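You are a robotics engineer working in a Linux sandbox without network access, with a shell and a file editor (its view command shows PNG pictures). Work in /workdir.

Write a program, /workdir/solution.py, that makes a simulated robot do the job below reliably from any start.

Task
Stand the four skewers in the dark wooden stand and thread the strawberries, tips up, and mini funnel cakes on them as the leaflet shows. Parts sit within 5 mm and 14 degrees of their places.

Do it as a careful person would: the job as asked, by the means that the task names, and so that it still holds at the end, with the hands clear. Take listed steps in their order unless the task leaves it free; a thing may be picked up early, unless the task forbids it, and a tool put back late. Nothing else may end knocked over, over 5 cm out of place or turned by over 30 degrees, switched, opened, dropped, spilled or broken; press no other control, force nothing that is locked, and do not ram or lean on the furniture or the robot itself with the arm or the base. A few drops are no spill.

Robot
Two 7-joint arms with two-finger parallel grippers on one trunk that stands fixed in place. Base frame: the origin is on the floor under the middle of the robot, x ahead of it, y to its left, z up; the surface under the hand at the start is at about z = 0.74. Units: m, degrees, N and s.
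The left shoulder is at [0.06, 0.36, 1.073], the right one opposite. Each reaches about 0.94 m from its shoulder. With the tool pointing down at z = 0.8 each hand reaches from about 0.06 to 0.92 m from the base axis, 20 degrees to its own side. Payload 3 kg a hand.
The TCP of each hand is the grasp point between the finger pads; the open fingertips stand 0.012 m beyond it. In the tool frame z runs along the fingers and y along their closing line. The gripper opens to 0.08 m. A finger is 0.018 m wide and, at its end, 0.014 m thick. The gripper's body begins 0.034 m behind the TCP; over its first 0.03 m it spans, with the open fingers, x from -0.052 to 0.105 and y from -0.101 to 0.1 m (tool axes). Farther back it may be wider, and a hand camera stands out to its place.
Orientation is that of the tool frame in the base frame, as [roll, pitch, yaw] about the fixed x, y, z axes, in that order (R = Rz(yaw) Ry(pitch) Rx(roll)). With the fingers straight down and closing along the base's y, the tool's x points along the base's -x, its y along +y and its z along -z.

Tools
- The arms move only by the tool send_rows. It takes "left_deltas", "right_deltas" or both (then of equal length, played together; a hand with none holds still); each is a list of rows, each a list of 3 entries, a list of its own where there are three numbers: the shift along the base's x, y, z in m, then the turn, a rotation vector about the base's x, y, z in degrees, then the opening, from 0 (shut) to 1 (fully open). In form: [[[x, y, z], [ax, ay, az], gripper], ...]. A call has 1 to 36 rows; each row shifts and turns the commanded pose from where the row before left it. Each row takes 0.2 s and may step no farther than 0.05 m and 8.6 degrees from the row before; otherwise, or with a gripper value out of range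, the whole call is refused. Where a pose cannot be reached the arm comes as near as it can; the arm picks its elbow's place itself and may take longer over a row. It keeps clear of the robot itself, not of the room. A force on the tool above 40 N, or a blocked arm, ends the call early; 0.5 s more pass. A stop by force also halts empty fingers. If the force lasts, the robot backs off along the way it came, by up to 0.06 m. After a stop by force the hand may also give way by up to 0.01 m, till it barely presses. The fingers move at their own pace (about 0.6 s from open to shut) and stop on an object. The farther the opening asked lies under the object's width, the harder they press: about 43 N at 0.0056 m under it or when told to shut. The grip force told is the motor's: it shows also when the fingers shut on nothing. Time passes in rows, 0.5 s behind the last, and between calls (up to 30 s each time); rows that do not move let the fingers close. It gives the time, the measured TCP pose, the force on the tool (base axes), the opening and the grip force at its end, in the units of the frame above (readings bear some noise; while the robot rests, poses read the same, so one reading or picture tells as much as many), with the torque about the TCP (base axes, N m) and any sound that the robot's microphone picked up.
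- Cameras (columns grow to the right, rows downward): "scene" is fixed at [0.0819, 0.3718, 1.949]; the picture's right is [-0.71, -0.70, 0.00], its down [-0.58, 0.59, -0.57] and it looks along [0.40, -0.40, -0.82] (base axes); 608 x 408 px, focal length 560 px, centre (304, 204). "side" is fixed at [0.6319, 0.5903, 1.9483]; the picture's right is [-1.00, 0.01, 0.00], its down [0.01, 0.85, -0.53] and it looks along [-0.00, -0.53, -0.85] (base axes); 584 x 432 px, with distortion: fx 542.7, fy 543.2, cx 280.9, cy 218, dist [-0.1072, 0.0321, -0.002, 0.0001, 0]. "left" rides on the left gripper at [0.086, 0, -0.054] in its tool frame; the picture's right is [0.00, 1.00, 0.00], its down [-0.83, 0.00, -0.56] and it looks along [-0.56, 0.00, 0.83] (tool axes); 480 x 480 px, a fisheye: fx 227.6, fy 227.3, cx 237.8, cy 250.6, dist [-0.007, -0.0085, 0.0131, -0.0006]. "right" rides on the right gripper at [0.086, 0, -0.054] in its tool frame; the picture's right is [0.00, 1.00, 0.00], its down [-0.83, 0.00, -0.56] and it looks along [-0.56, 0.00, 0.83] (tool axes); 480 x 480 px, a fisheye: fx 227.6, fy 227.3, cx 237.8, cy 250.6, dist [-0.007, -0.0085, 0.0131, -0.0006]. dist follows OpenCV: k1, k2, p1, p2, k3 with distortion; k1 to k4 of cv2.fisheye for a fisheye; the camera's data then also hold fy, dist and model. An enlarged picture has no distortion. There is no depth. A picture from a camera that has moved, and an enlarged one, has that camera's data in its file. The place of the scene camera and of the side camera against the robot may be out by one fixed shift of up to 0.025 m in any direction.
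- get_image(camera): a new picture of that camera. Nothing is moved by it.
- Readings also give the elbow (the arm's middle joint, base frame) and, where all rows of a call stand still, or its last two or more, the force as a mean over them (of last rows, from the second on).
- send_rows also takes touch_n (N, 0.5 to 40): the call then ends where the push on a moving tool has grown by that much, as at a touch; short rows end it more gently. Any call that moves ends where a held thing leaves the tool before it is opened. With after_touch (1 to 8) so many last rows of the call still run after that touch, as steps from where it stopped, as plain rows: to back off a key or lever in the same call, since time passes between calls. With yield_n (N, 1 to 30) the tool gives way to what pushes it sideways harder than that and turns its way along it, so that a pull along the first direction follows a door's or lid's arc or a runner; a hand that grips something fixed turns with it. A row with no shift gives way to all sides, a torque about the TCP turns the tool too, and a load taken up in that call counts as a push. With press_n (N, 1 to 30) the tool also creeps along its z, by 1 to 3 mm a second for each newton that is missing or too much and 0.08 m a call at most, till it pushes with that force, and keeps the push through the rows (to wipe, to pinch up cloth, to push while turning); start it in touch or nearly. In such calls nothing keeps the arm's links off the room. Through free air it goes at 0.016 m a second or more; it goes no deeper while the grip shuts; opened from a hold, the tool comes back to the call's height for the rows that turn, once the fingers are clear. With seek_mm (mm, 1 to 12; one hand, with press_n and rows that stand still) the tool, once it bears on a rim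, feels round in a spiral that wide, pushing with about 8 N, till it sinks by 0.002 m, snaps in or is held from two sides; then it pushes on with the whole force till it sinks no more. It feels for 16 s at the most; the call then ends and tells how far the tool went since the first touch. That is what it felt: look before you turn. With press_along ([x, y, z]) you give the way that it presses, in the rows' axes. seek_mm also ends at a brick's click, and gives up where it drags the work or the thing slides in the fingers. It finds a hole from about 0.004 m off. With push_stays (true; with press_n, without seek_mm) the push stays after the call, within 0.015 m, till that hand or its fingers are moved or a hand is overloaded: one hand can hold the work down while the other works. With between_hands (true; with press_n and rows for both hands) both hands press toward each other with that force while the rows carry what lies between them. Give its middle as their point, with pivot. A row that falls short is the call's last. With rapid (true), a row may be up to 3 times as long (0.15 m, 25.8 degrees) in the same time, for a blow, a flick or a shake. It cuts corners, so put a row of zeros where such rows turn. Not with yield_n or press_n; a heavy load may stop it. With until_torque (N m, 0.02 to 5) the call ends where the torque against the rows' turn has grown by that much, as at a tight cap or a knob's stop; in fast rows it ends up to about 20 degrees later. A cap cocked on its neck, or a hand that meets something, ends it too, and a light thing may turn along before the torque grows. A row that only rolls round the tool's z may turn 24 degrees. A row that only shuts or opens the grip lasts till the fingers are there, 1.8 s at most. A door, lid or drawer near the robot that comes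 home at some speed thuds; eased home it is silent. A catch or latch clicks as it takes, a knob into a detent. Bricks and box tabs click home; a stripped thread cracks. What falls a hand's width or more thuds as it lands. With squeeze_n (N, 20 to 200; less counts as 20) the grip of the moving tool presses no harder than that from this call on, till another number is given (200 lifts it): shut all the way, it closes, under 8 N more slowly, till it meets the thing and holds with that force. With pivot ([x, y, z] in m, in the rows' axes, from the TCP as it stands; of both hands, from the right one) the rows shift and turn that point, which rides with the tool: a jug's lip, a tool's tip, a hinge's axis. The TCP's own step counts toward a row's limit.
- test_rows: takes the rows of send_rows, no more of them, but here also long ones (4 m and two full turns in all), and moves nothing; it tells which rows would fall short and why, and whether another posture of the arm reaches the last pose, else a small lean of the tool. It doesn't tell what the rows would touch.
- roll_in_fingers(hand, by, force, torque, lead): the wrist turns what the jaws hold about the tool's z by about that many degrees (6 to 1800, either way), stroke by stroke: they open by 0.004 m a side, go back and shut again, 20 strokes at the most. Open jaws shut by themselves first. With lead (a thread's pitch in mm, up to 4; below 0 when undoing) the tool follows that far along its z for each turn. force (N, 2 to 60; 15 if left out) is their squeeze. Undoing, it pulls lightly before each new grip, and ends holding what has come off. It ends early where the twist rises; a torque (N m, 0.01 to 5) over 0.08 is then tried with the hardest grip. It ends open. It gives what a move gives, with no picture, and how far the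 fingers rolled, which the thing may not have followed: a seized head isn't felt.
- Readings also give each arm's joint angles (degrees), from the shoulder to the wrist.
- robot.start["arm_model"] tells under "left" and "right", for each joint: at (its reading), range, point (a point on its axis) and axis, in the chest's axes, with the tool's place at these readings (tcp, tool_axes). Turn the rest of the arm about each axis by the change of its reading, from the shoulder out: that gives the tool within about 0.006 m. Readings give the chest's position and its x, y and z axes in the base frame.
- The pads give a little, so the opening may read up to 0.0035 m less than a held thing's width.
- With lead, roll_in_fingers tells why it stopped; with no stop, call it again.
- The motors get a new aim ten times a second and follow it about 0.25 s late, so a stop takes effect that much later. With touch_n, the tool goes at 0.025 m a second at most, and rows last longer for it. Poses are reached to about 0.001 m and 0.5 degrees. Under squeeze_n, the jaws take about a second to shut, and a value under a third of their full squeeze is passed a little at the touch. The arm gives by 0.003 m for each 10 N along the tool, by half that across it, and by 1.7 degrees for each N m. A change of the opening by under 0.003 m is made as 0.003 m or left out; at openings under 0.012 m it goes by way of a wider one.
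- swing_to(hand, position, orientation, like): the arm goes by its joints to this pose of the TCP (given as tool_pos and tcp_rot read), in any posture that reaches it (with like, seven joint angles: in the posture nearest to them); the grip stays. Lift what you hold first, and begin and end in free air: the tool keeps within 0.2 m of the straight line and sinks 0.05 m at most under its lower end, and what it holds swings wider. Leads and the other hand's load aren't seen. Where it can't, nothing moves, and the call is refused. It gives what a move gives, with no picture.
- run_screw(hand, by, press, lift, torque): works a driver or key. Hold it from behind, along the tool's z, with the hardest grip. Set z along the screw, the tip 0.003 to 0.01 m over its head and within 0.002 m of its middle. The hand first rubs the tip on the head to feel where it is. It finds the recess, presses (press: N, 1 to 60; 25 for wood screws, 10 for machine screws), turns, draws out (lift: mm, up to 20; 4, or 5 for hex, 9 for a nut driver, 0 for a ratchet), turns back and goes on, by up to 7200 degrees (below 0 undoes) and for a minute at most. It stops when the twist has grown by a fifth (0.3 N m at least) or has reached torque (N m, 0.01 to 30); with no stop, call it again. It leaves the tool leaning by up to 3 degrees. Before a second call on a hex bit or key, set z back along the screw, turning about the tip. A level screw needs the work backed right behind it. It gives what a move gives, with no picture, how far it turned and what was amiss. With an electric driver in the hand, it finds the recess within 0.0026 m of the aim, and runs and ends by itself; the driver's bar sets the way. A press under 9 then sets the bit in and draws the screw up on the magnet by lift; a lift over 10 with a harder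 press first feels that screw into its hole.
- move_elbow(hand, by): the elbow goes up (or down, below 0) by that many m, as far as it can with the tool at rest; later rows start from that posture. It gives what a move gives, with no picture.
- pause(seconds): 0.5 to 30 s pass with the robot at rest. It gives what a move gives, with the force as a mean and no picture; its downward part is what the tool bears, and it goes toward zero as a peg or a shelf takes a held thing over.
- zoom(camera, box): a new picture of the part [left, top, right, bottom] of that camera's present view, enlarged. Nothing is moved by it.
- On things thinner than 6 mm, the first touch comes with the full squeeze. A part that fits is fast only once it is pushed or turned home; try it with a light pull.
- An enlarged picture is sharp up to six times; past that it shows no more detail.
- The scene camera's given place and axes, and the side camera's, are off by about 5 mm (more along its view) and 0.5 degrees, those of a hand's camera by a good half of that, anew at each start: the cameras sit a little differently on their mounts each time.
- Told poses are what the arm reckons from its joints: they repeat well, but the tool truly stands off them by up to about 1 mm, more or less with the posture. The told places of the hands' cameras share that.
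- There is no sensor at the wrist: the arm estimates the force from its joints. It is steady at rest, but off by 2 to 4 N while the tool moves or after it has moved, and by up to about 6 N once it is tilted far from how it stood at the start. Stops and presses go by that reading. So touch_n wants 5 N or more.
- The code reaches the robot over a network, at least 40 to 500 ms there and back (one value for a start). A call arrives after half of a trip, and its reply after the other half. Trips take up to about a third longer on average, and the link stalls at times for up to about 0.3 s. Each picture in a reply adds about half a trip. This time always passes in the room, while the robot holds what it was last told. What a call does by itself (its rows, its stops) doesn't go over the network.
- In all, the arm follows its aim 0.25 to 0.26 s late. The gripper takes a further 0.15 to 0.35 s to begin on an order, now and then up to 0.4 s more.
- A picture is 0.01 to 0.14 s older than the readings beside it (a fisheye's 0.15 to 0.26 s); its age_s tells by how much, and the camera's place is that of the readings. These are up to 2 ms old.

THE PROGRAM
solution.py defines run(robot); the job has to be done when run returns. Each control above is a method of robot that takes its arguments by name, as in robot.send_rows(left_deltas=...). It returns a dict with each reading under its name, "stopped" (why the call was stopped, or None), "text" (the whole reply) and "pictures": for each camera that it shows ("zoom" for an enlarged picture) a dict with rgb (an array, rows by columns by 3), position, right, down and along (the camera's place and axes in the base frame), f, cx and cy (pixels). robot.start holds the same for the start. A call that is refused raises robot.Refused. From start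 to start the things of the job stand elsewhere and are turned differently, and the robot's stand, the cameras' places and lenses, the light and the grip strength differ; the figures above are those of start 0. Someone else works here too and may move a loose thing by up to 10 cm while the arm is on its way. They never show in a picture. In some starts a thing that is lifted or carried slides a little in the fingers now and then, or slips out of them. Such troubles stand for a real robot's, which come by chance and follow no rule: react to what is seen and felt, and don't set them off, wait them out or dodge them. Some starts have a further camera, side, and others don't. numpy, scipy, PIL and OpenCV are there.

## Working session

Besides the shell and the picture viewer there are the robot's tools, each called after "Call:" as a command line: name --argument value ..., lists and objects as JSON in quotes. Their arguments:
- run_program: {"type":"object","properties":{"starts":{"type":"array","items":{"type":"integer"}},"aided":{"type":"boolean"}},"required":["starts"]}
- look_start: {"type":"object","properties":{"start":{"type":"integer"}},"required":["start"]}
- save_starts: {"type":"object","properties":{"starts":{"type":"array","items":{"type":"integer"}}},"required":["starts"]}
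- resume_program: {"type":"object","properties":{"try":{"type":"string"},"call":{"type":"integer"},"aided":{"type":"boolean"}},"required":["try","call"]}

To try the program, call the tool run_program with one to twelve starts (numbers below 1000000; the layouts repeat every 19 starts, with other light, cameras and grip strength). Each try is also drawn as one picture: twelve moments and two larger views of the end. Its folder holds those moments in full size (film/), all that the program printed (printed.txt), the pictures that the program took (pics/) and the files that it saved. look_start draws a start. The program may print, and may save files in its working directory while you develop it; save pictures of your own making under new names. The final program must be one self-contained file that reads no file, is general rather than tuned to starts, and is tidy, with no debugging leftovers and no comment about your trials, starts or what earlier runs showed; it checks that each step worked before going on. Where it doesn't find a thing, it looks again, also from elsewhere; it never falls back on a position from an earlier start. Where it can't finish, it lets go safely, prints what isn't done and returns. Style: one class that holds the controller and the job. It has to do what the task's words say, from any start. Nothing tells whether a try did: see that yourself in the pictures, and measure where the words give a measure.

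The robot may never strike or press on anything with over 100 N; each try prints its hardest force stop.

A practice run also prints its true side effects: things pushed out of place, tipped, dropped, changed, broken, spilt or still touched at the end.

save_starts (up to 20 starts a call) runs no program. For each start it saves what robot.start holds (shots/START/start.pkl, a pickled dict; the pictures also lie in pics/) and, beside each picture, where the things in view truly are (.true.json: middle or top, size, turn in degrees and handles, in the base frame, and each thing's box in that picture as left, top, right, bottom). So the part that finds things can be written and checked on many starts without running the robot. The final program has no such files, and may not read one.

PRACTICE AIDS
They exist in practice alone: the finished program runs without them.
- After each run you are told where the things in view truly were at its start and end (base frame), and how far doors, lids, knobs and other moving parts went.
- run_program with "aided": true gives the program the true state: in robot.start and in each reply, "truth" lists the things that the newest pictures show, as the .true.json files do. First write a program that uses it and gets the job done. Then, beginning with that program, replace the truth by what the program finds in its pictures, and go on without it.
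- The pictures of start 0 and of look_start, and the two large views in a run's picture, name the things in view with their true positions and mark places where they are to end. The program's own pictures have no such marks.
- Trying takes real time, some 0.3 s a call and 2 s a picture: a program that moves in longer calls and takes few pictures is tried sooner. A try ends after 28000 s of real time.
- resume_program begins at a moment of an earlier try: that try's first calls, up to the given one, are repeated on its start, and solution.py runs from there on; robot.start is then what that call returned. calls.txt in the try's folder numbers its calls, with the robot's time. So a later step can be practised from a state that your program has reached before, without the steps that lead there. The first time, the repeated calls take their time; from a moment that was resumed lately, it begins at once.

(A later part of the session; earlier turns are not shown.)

```bash
cd /workdir; ls; wc -l src/*.py dev/*.py; cat mk.sh; cat src/a_head.py
```

```text
__pycache__
dev
mk.sh
pics
runs
shots
solution.py
src
start0
tmp
   266 src/a_head.py
   119 src/b_find.py
   117 src/b_plan.py
   674 src/c_job.py
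    39 dev/ba1.py
    32 dev/ba2.py
    56 dev/base.py
     9 dev/drop.py
    16 dev/ds.py
    40 dev/e10.py
    40 dev/e11.py
    29 dev/e12.py
    15 dev/e2.py
    25 dev/e3.py
    27 dev/e4.py
    20 dev/e5.py
    33 dev/e6.py
    37 dev/e7.py
    24 dev/e8.py
    11 dev/e9.py
     8 dev/exp.py
    57 dev/fitlib.py
    13 dev/gr.py
    87 dev/hook.py
    24 dev/hx.py
    15 dev/mont.py
    26 dev/pad1.py
    27 dev/rv.py
    24 dev/sv1.py
    20 dev/t1.py
    23 dev/t2.py
    14 dev/t3.py
    21 dev/t4.py
    25 dev/t5.py
    11 dev/t6.py
    22 dev/t7.py
    11 dev/t8.py
    13 dev/t9.py
    30 dev/x1.py
  2100 total
#!/bin/bash
cd /workdir; cat src/*.py > solution.py; [ "$1" = final ] || cat dev/hook.py $1 >> solution.py; python3 -m py_compile solution.py
"""Stand four skewers in their stand and thread strawberries and funnel cakes on them.

Lengths are in metres and angles in degrees unless a name or comment says otherwise.
"""
from types import SimpleNamespace as Record

import cv2
import numpy as np
from scipy.ndimage import gaussian_filter1d, uniform_filter1d
from scipy.spatial.transform import Rotation

MM = 0.001
UP = np.array([0.0, 0.0, 1.0])

# The leaflet: what goes on the four skewers, lowest layer first.
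LAYERS = (("berry", "cake", "cake", "berry"),
          ("cake", "berry", "berry", "cake"),
          ("berry", "cake", "cake", "berry"))

# Heights of the work place and sizes of the parts.
TABLE, BOARD, HOLDER, STAND = 0.740, 0.752, 0.776, 0.786
HOLE_PITCH = 0.075
FOOT, COLLAR_TOP = 0.024, 0.036
LENGTH = {"berry": 0.034, "cake": 0.016, "skewer": 0.132}
# Each part is made of convex bodies of revolution: (height, radius) in mm.
SHAPE = {
    "berry": [[(0, 16.3), (5, 18), (9, 18.3), (14, 17.6), (20, 16.1), (26, 13.4), (34, 8.7)]],
    "cake": [[(0, 20.5), (2, 23.5), (5, 25), (8, 25.2), (12, 24.6), (16, 19)]],
    "skewer": [[(36, 3), (120, 3), (132, 1.2)], [(24, 13.5), (36, 13.5)]],
    "holder": [[(0, 13), (24, 13)]],
    "hole": [[(0, 3.2)]],
}

# Where the fingers take a part (height on its axis), and how wide they come to it.
STANDING_GRASP = {"berry": 0.0138, "cake": 0.0138, "skewer": 0.108}
LYING_GRASP = {"berry": 0.02, "cake": 0.008, "skewer": 0.1}
OPEN_WIDTH = {"berry": 0.05, "cake": 0.064, "skewer": 0.028}
# Soft food is felt for with ever narrower openings: the first one, the last one, and the force (N) that holds it.
FEEL = {"berry": (0.0385, 0.031, 0.45), "cake": (0.0535, 0.047, 0.9)}
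FIRST_TOUCH = 0.22
# The share of a held part's outline that has to lie on edges.
HELD_MATCH = {"berry": 0.55, "cake": 0.35, "skewer": 0.4}

# The arms: shoulder, middle of the wrist's roll, resting place, how far the hand may go over to the other side,
# and where the survey pictures are taken.
ARMS = {"right": ((0.06, -0.36, 1.073), 45, (0.42, -0.44, 1.08), 0.32, (-0.5, -0.3, -0.1)),
        "left": ((0.06, 0.36, 1.073), -45, (0.38, 0.55, 1.08), 0.22, (0.4, 0.2, 0.0))}
FULL_WIDTH = 0.08
DOWN = np.diag([-1.0, 1.0, -1.0])
# The hand without its fingers, as cross-sections (z, x from, x to, y from, y to), with the air each piece needs.
HAND = (([(-0.034, -0.024, 0.024, -0.102, 0.102), (-0.05, -0.032, 0.032, -0.102, 0.102),
          (-0.1, -0.032, 0.032, -0.102, 0.102)], 0.004),
        ([(-0.04, -0.052, -0.02, -0.022, 0.022), (-0.1, -0.052, -0.02, -0.022, 0.022)], 0.005),
        ([(-0.038, 0.066, 0.105, -0.022, 0.022), (-0.06, 0.03, 0.105, -0.022, 0.022),
          (-0.1, 0.03, 0.105, -0.022, 0.022)], 0.005),
        ([(-0.1, -0.05, 0.05, -0.05, 0.05), (-0.27, -0.09, 0.09, -0.09, 0.09)], 0.01))
# Sideways margins round obstacles, and what it costs a plan to have no more than that.
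MARGINS, MARGIN_COSTS = (0.002, 0.004, 0.008, 0.014, 0.022), np.array([np.inf, 6.0, 2.5, 1.0, 0.3, 0.0])

# The hand camera's nominal mount and the middle of an open finger pad, in the tool frame.
MOUNT_AT = np.array([0.0862, 0.0, -0.0545])
MOUNT_AXES = np.array([[0, 1, 0], [-0.82688, 0, -0.56237], [-0.56237, 0, 0.82688]]).T
PAD_MIDDLE = np.array([-0.0016, 0.046, 0.0035])

# The grid of the maps seen from above.
CELL = 0.002
GRID = np.dstack(np.meshgrid(np.arange(0.34, 0.96, CELL), np.arange(-0.8, 0.68, CELL), indexing="ij"))


def unit(v):
    v = np.asarray(v, float)
    return v / (np.linalg.norm(v, axis=-1, keepdims=True) + 1e-12)


def turn(vector):
    return Rotation.from_rotvec(vector, degrees=True).as_matrix()


def angle(a, b):
    return np.degrees(np.arccos(np.clip(unit(a) @ unit(b), -1, 1)))


def frame(axis):
    """Axes whose third is the given one."""
    x = unit(np.cross([0, 1, 0] if abs(axis[1]) < 0.9 else UP, axis))
    return np.array([x, np.cross(axis, x), axis]).T


def lathe(profile, n=40):
    a = np.linspace(0, 2 * np.pi, n, endpoint=False)
    return np.vstack([np.c_[r * np.cos(a), r * np.sin(a), np.full(n, h)] for h, r in profile]) * MM


def part(kind, at, axis=UP, girth=1.0):
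    """A part with the middle of its lower end at `at`; girth scales its radius."""
    return Record(kind=kind, at=np.array(at, float), axis=unit(axis), girth=girth, match=0.0)


def along(thing, height):
    return thing.at + thing.axis * height


def middle(thing):
    return along(thing, LENGTH.get(thing.kind, 0) / 2)


def bodies(thing, shape=None):
    scale = [thing.girth, thing.girth, 1]
    return [thing.at + lathe(p) * scale @ frame(thing.axis).T for p in shape or SHAPE[thing.kind]]


def fingers(width):
    """The tips and shanks of both fingers, in the form of HAND."""
    tip, shank = ((0.012, 0, 0.015), (-0.006, 0, 0.015)), ((-0.005, 0.006, 0.015), (-0.034, 0, 0.04))
    return [([(z, -0.0095, 0.0095, side * (width / 2 + inner), side * (width / 2 + outer))
              for z, inner, outer in rows], air) for side in (-1, 1) for rows, air in ((tip, 0.0012), (shank, 0.003))]


def corners(sections):
    return np.array([(x, y, s[0]) for s in sections for x in s[1:3] for y in s[3:5]])


def project(view, points):
    d = (points - view.at) @ view.axes
    return d[..., :2] / np.maximum(d[..., 2:], 1e-3) * view.f + view.centre


def rays(view, pixels):
    d = (np.asarray(pixels) - view.centre) / view.f
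    return np.concatenate([d, np.ones(d.shape[:-1] + (1,))], axis=-1) @ view.axes.T


def sample(image, pixels, outside=0):
    p = np.asarray(pixels, np.float32)
    return cv2.remap(image, p[..., 0], p[..., 1], cv2.INTER_LINEAR, borderValue=(outside,) * 4)


def blur(image, sigma):
    return cv2.GaussianBlur(image.astype(np.float32), (0, 0), sigma)


def disc(radius):
    n = int(round(radius))
    return cv2.getStructuringElement(cv2.MORPH_ELLIPSE, (2 * n + 1, 2 * n + 1))


def hide(mask, view, points, margin=0):
    """Clear what a convex body covers in a view's mask."""
    hull = cv2.convexHull(np.clip(project(view, points), -5000, 5000).round().astype(np.int32))
    cv2.fillConvexPoly(mask, hull, 0)
    if margin:
        cv2.polylines(mask, [hull], True, 0, 2 * margin)


def make_view(picture, shift, offset, white, width):
    """A hand camera's enlarged picture: brightness, redness, yellowness, true place and free pixels."""
    log = np.log(blur(picture["rgb"], 0.7) + 5)
    image = np.dstack([np.log(np.exp(log).mean(2)), -np.diff(log, axis=2) - white]).astype(np.float32)
    axes = Rotation.from_matrix(np.array([picture["right"], picture["down"], picture["along"]]).T).as_matrix()
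    tool = axes @ MOUNT_AXES.T
    told = np.array(picture["position"]) - shift
    view = Record(image=image, rgb=picture["rgb"], at=told + tool @ offset, axes=axes, f=picture["f"],
                  centre=np.array([picture["cx"], picture["cy"]]) - 0.5, tcp=told - tool @ MOUNT_AT, tool=tool,
                  free=np.ones(image.shape[:2], np.uint8), close=False)
    for sections, _ in fingers(width) + [(HAND[0][0][:2], 0)]:
        hide(view.free, view, view.tcp + corners(sections) @ tool.T, 1 + int(view.f / 200))
    return view


def outline(view, points, count):
    """Evenly spaced points of a convex body's outline: in space, in the picture, and their normals there."""
    pixels = project(view, points)
    i = cv2.convexHull(pixels.astype(np.float32), returnPoints=False)[:, 0]
    j = np.roll(i, -1)
    side = pixels[j] - pixels[i]
    length = np.linalg.norm(side, axis=1)
    start = np.r_[0, np.cumsum(length)]
    wanted = (np.arange(count) + 0.5) / count * start[-1]
    k = np.searchsorted(start, wanted) - 1
    space = points[i[k]] + ((wanted - start[k]) / length[k])[:, None] * (points[j[k]] - points[i[k]])
    at = project(view, space)
    normal = unit(side[k][:, ::-1] * [1, -1])
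    normal *= np.sign(((at - pixels[i].mean(0)) * normal).sum(1))[:, None]
    return space, at, normal


def find_edges(view, at, normal, scale, reach, kind):
    """How far outside the given outline points (mm) the part's edge lies, and how clear it is (0 to 1)."""
    step, pad = 0.15, 16
    n = int(reach / step) + pad
    s = np.arange(-n, n + 1) * step
    across = normal[:, ::-1] * [1, -1]
    spread = (-1.5, -0.75, 0, 0.75, 1.5) if kind == "skewer" else (-0.4, 0, 0.4)
    line = np.mean([sample(view.image, at[:, None] + (normal[:, None] * s[:, None] + across[:, None] * d)
                           * scale[:, None, None]) for d in spread], axis=0)
    line[..., 1] = np.minimum(line[..., 1], 0.85)
    sigma = max(1.0, 0.7 / (scale.mean() * step))
    fall = -gaussian_filter1d(line, sigma, axis=1, order=1) * sigma * 2.5

    def beyond(values):
        return np.roll(uniform_filter1d(values, 10, axis=1), -9, axis=1)

    if kind == "hole":
        clear = -fall[..., 0] / 0.3
    elif kind == "berry":
        clear = fall[..., 1] * np.clip((0.85 - beyond(line[..., 1])) / 0.3, 0.1, 1) / 0.15
        if view.close:
            clear = np.maximum(clear, np.minimum(np.linalg.norm(fall, axis=2) / 0.15, 1) * (beyond(line[..., 1]) < 0.6))
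    elif kind == "cake":
        size = np.linalg.norm(fall, axis=2)
        warm = np.clip(np.roll(beyond(line[..., 2]), 18, axis=1) / 0.3, 0, 1)
        clear = np.minimum(size, 0.25) * np.clip(1 - beyond(size) / (size + 1e-3), 0, 1) * warm / 0.12
    else:
        clear = np.linalg.norm(fall, axis=2) / 0.06
    clear, s = np.maximum(clear[:, pad:-pad], 0), s[pad:-pad]
    liked = np.sqrt(clear) * np.exp(-0.5 * (s / reach) ** 2)
    liked[:, 1:-1] *= (clear[:, 1:-1] >= clear[:, 2:]) & (clear[:, 1:-1] >= clear[:, :-2])
    k, row = liked[:, 1:-1].argmax(1) + 1, np.arange(len(at))
    a, b, c = clear[row, k - 1], clear[row, k], clear[row, k + 1]
    offset = s[k] + step * np.clip(0.5 * (a - c) / np.minimum(a - 2 * b + c, -1e-9), -0.5, 0.5)
    return offset, np.minimum(b, 1) * (liked[row, k] > 0)


def fit(guess, views, reaches=(5, 3, 2, 1.5, 1), shift=10.0, lean=30.0, girth=0.02, shape=None, pivot=None):
    """Fit a part's outlines to the edges in the views.

    shift (mm, one value or one a base axis), lean (about the point `pivot` up its axis) and girth tell how
    far the guess may be out. The result's match is the share of the outline that lies on edges.
    """
    kind = guess.kind
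    pivot = LENGTH.get(kind, 0) / 2 if pivot is None else pivot
    noise = {"cake": 0.7, "berry": 0.5}.get(kind, 0.2)
    prior = np.r_[np.ones(3) / shift, np.ones(2) / lean, 1 / girth] ** 2
    thing, moved = part(kind, guess.at, guess.axis, guess.girth), np.zeros(6)
    for reach in reaches:
        centre, tilts = along(thing, pivot), frame(thing.axis)[:, :2]
        solids, rows, offsets, clear = bodies(thing, shape), [], [], []
        for view in views:
            for k, solid in enumerate(solids):
                free = view.free.copy()
                for other in solids[:k]:
                    hide(free, view, other, 3)
                space, at, normal = outline(view, solid, 24 if kind == "hole" else 60)
                seen = sample(free, at[None])[0] > 0
                if seen.any():
                    space, at, normal = space[seen], at[seen], normal[seen]
                    scale = view.f / ((space - view.at) @ view.axes[:, 2]) * MM
                    offset, weight = find_edges(view, at, normal, scale, reach, kind)
                    out = np.c_[normal, -((at - view.centre) * normal).sum(1) / view.f] @ view.axes.T
                    arm = (space - centre) / MM
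                    radial = arm - np.outer(arm @ thing.axis, thing.axis)
                    rows.append(np.c_[out, np.radians(np.cross(arm, out) @ tilts), (radial * out).sum(1)])
                    offsets.append(offset)
                    clear.append(weight)
        if not rows:
            return thing
        rows, offsets, clear = np.vstack(rows), np.concatenate(offsets), np.concatenate(clear)
        change = np.zeros(6)
        for slack in np.geomspace(max(reach, noise), max(reach / 4, noise), 5):
            weight = 0.15 * clear / (1 + ((offsets - rows @ change) / slack) ** 2) ** 2 / noise ** 2
            change = np.linalg.solve(rows.T * weight @ rows + np.diag(prior), rows.T * weight @ offsets - prior * moved)
        moved += change
        axis = turn(tilts @ change[3:5]) @ thing.axis
        thing = part(kind, centre + change[:3] * MM - axis * pivot, axis, thing.girth * (1 + change[5]))
        thing.match = np.mean(clear * np.exp(-0.5 * ((offsets - rows @ change) / (1.3 * noise)) ** 2))
    return thing
```

```bash
cd /workdir; cat src/b_plan.py; cat dev/hook.py
```

```text
def shell(width):
    """Points on the surface of the hand with its fingers so far apart, and the air that each needs below it."""
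    points, airs = [], []
    for sections, air in fingers(width) + list(HAND):
        pitch = max(0.004, 1.5 * air)
        table = np.array(sections[::-1])
        levels = np.linspace(table[0, 0], table[-1, 0], 2 + int(np.ptp(table[:, 0]) / pitch))
        for z in levels:
            x0, x1, y0, y1 = (np.interp(z, table[:, 0], table[:, k]) for k in range(1, 5))
            face = np.dstack(np.meshgrid(np.linspace(x0, x1, 2 + int((x1 - x0) / pitch)),
                                         np.linspace(y0, y1, 2 + int(abs(y1 - y0) / pitch)), z))
            rim = np.ones(face.shape[:2], bool)
            rim[1:-1, 1:-1] = z == levels[-1]
            points.append(face[rim])
            airs.append(np.full(rim.sum(), air))
    return np.vstack(points).astype(np.float32), np.concatenate(airs).astype(np.float32)


def cells(points):
    index = np.round((points[..., :2] - GRID[0, 0]) / CELL).astype(int)
    return np.clip(index[..., 0], 0, GRID.shape[0] - 1), np.clip(index[..., 1], 0, GRID.shape[1] - 1)


def raise_to(heights, thing):
    """Enter a part in a height map."""
    for solid, profile in zip(bodies(thing), SHAPE[thing.kind]):
        rings = solid.reshape(len(profile), -1, 3)
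        for pair in zip(rings, rings[1:]):
            points, covered = np.vstack(pair), np.zeros(heights.shape, np.uint8)
            cv2.fillConvexPoly(covered, cv2.convexHull(np.int32(np.transpose(cells(points)[::-1]))), 1)
            np.maximum(heights, covered * np.float32(points[:, 2].max()), out=heights)


def room_costs(widened, places, axes, width):
    """What each pose of the hand costs for its nearness to things; infinite where it touches them."""
    points, air = shell(width)
    levels = np.zeros(len(places), int)
    for first in range(0, len(places), 100):
        some = slice(first, first + 100)
        world = points @ np.float32(axes[some]).transpose(0, 2, 1) + np.float32(places[some])[:, None]
        below = cells(world)
        levels[some] = sum((world[..., 2] - air > heights[below]).all(1) for heights in widened)
    return MARGIN_COSTS[levels]


def lean_to(start, end):
    """The shortest turn from one direction to another, as a rotation vector."""
    return unit(np.cross(start, end) + [0, 1e-9, 0]) * angle(start, end)


def tool_axes(yaw, pitch=0.0):
    """The tool with a level closing line; a positive pitch raises its camera's side."""
    return turn([0, 0, yaw]) @ DOWN @ turn([0, pitch, 0])


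def lean_and_yaw(hand, place, axes):
    """How the tool leans, its yaw counted within the wrist's range, and how far that is from the range's middle."""
    lean = lean_to(-UP, axes[:, 2])
    level = turn(-lean) @ axes @ DOWN
    easy = np.degrees(np.arctan2(*(place - hand.shoulder)[1::-1])) + hand.easy_roll
    strain = (np.degrees(np.arctan2(level[1, 0], level[0, 0])) - easy + 180) % 360 - 180
    return lean, easy + strain, abs(strain)


def spare_reach(hand, place, pointing=-UP):
    """How much farther the arm could stretch with the tool at this place."""
    flange = place - 0.207 * pointing - hand.shoulder
    ahead = flange @ pointing
    stretch = np.hypot(ahead, np.sqrt(np.maximum((flange ** 2).sum(-1) - ahead ** 2, 0)) - 0.088)
    return np.minimum(0.719 - stretch, hand.crossing + (flange + hand.shoulder)[..., 1] * np.sign(hand.shoulder[1]))


def arm_cost(hand, place, axes, steepest=52):
    """What a pose, with the way up from it, costs the arm; infinite where it can't be had."""
    lean, _, strain = lean_and_yaw(hand, place, axes)
    tilt = np.linalg.norm(lean)
    spare = min(spare_reach(hand, p, axes[:, 2]) for p in (place, np.r_[place[:2], 0.99]))
    if tilt > steepest or strain > 148 - 0.3 * tilt or spare < 0.012:
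        return np.inf
    return 0.015 * tilt + 1.2 * (strain / 148) ** 4 + 60 * max(0.03 - spare, 0)


def between(hand, start, end, step):
    """Poses in even steps from one pose to another, the wrist rolling within its range."""
    (lean0, yaw0, _), (lean1, yaw1, _) = lean_and_yaw(hand, *start), lean_and_yaw(hand, *end)
    turning = abs(yaw1 - yaw0) + np.linalg.norm(lean1 - lean0)
    count = int(max(np.linalg.norm(end[0] - start[0]) / step, turning / min(8, 250 * step + 1))) + 1
    return [(start[0] + s * (end[0] - start[0]), turn(lean0 + s * (lean1 - lean0)) @ tool_axes(yaw0 + s * (yaw1 - yaw0)))
            for s in np.arange(1, count + 1) / count]


def into_tool(thing, place, axes):
    return part(thing.kind, (thing.at - place) @ axes, thing.axis @ axes, thing.girth)


def out_of_tool(held, place, axes):
    return part(held.kind, place + axes @ held.at, axes @ held.axis, held.girth)


def pitch_of(held):
    """The tool's pitch at which a held part stands upright."""
    return np.degrees(np.arctan2(held.axis[0], -held.axis[2]))


def ranked(options, widened, width):
    """The options whose hand poses are free, cheapest first."""
    options = [o for o in options if np.isfinite(o.cost)]
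    if options:
        places, axes = np.array([o.place for o in options]), np.array([o.axes for o in options])
        nearness = np.maximum(room_costs(widened, places, axes, width),
                              room_costs(widened, places - 0.025 * axes[:, :, 2] * np.array(
                                  [o.slanted for o in options])[:, None] + 0.003 * UP, axes, width))
        for option, cost in zip(options, nearness):
            option.cost += cost
    return sorted((o for o in options if np.isfinite(o.cost)), key=lambda o: o.cost)


# ===== development logging =====
import time as _time, pickle as _pickle, traceback as _tb, builtins as _b
np.set_printoptions(precision=1,suppress=True,linewidth=200)
_LOG=open('log.txt','w'); _S=Record(job=None,n=0,keep=[],tag='',truth=None,t0=_time.time())
def L(*a): _b.print('%6.1f'%(_S.job.reading['t'] if _S.job else 0),*a,file=_LOG,flush=True)
def print(*a): L('PRINT',*a)
def _d(t):
    if t is None: return 'None'
    return f"{t.kind}{t.at*1000} ax{np.degrees(t.axis)} g{t.girth:.3f} m{t.match:.2f}"
def _true(t):
    T=[x for x in _S.truth or [] if t.kind in x['name']]
    if not T: return ''
    x=min(T,key=lambda x:np.linalg.norm(x['centre']-middle(t))); return f" err{(middle(t)-x['centre'])*1000} tilt {x['tilt']}"
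class _Robot:
    def __init__(s,r): s.r=r; s.start=r.start; s.Refused=r.Refused
    def __getattr__(s,n):
        f=getattr(s.r,n)
        def g(**k):
            o=f(**k)
            if o.get('truth'): _S.truth=o['truth']
            x=[l for l in o['text'].split('\n') if l and not l.startswith(('t:','left_','right_','chest','right joints','left joints','stopped'))] if n!='zoom' else []
            if o.get('stopped') or x: L('   !',n,o.get('stopped'),x)
            return o
        return g
_mv=make_view
def make_view(picture,*a):
    v=_mv(picture,*a); _S.n+=1; v.id=_S.n
    _S.keep.append(dict(id=v.id,tag=_S.tag,args=[np.array(x) for x in a],truth=_S.truth,pic={k:(cv2.imencode('.jpg',x,[1,95,cv2.IMWRITE_JPEG_SAMPLING_FACTOR,cv2.IMWRITE_JPEG_SAMPLING_FACTOR_444])[1] if k=='rgb' else x) for k,x in picture.items()},fits=[]))
    v.rec=_S.keep[-1]; return v
_fit=fit; _Q=[0]
def fit(guess,views,*a,**k):
    r=_fit(guess,views,*a,**k)
    if not views: return r
    if views[0].close: _S.hf.append((r,views[0]))
    elif not (a and a[0][0]==7) and not _Q[0]:
        for v in views: v.rec['fits'].append((dict(vars(guess)),dict(vars(r)),a,k,[w.id for w in views]))
        L('    fit',[v.id for v in views],_d(r),'moved',(middle(r)-middle(guess))*1000,_true(r))
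    return r
_sp=SkewerJob.spot
def _spot(s,*a):
    _Q[0]=1; r=_sp(s,*a); _Q[0]=0; return r
SkewerJob.spot=_spot
_sh=SkewerJob.see_held
def _see(s,h,*a,**k):
    old=h.held; _S.hf=[]
    try: return _sh(s,h,*a,**k)
    finally:
        v=_S.hf[0][1]; r=h.held if h.held is not old else max((x[0] for x in _S.hf),key=lambda x:x.match)
        G,W=out_of_tool(old,v.tcp,v.tool),out_of_tool(r,v.tcp,v.tool); W.match=r.match
        v.rec['fits'].append((dict(vars(G)),dict(vars(W)),(),dict(pivot=0),[v.id]))
        L('  held',v.id,_d(r),'first %.2f'%_S.hf[0][0].match,'d',(middle(r)-middle(old))*1000,'gf',s.reading[h.name+'_grip_force'],'w',s.opening(h),_true(W))
SkewerJob.see_held=_see
def _wrap(name,after=None,before=None):
    f=getattr(SkewerJob,name)
    def g(s,*a,**k):
        old=_S.tag
        if before: _S.tag=name; L(name,before(s,*a,**k))
        r=f(s,*a,**k); _S.tag=old
        if after: L('  '+name,after(s,r,*a,**k))
        return r
    setattr(SkewerJob,name,g)
def _p(h,o): l,y,_=lean_and_yaw(h,o.place,o.axes); return f"{o.place*1000} yaw {y:.0f} lean {l[:2]} c{o.cost:.1f}"
_wrap('survey',lambda s,r,*a:' '.join('%s%.0f,%.0f:%.2f'%(t.kind[0],*t.at[:2]*1000,t.match) for t in s.loose)+f" holes {s.holes.mean(0)*1000} {[h.offset*1000 for h in s.hands]}",lambda s,*a:'')
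_wrap('bring',None,lambda s,*a:f"========== {a} real {_time.time()-_S.t0:.0f}")
_wrap('measure',None,lambda s,t:_d(t))
_wrap('plan',lambda s,r,*a:f"{r.grasp.hand.name} {r.grasp.key} {_p(r.grasp.hand,r.grasp)} -> {'stand' if r.direct else 'spot tilt %.0f'%angle(r.end.axis,UP)} {_p(r.grasp.hand,r.end)} j {np.array(s.reading[r.grasp.hand.name+'_joint angles']).round()}")
_wrap('confirm',lambda s,r,*a:'OK',lambda s,*a:'')
for _n in ('pick','set_down','stand_skewer','thread','let_go','empty'): _wrap(_n,None,lambda s,*a,**k:'')
_sw=SkewerJob.set_width; _W=[]
def _set_width(s,h,*w,**k):
    old=h.width; r=_sw(s,h,*w,**k); _W.append('%.1f/%.1f:%.1f'%(w[-1]*1000,s.opening(h)*1000,r) if w[-1]!=old else '%.1f'%r); return r
SkewerJob.set_width=_set_width
_wrap('grip',lambda s,r,*a:f"{len(_W)} "+' '.join(_W[-14:]),lambda s,h,k:(_W.clear(),s.pose(h)[0]*1000,s.reading[h.name+'_force'])[1:])
_mvv=SkewerJob.move
def _move(s,h,wp,*a,**k):
    try: return _mvv(s,h,wp,*a,**k)
    except Trouble as e:
        L('MOVEFAIL',h.name,wp[-1][0]*1000,lean_and_yaw(h,*wp[-1]),'at',h.aim[0]*1000,lean_and_yaw(h,*h.aim),s.reading[h.name+'_joint angles'] if h.name+'_joint angles' in s.reading else '',s.reading[h.name+'_force'],s.reading['text'][-700:].replace('\n',' ; ')); raise
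SkewerJob.move=_move
def run(robot):
    try:
        _S.job=SkewerJob(_Robot(robot)); _S.job.run()
    except BaseException: L('CRASH',_tb.format_exc()); _b.print('crash')
    L('end real',_time.time()-_S.t0)
    _pickle.dump(_S.keep,open('views.pkl','wb'))
```

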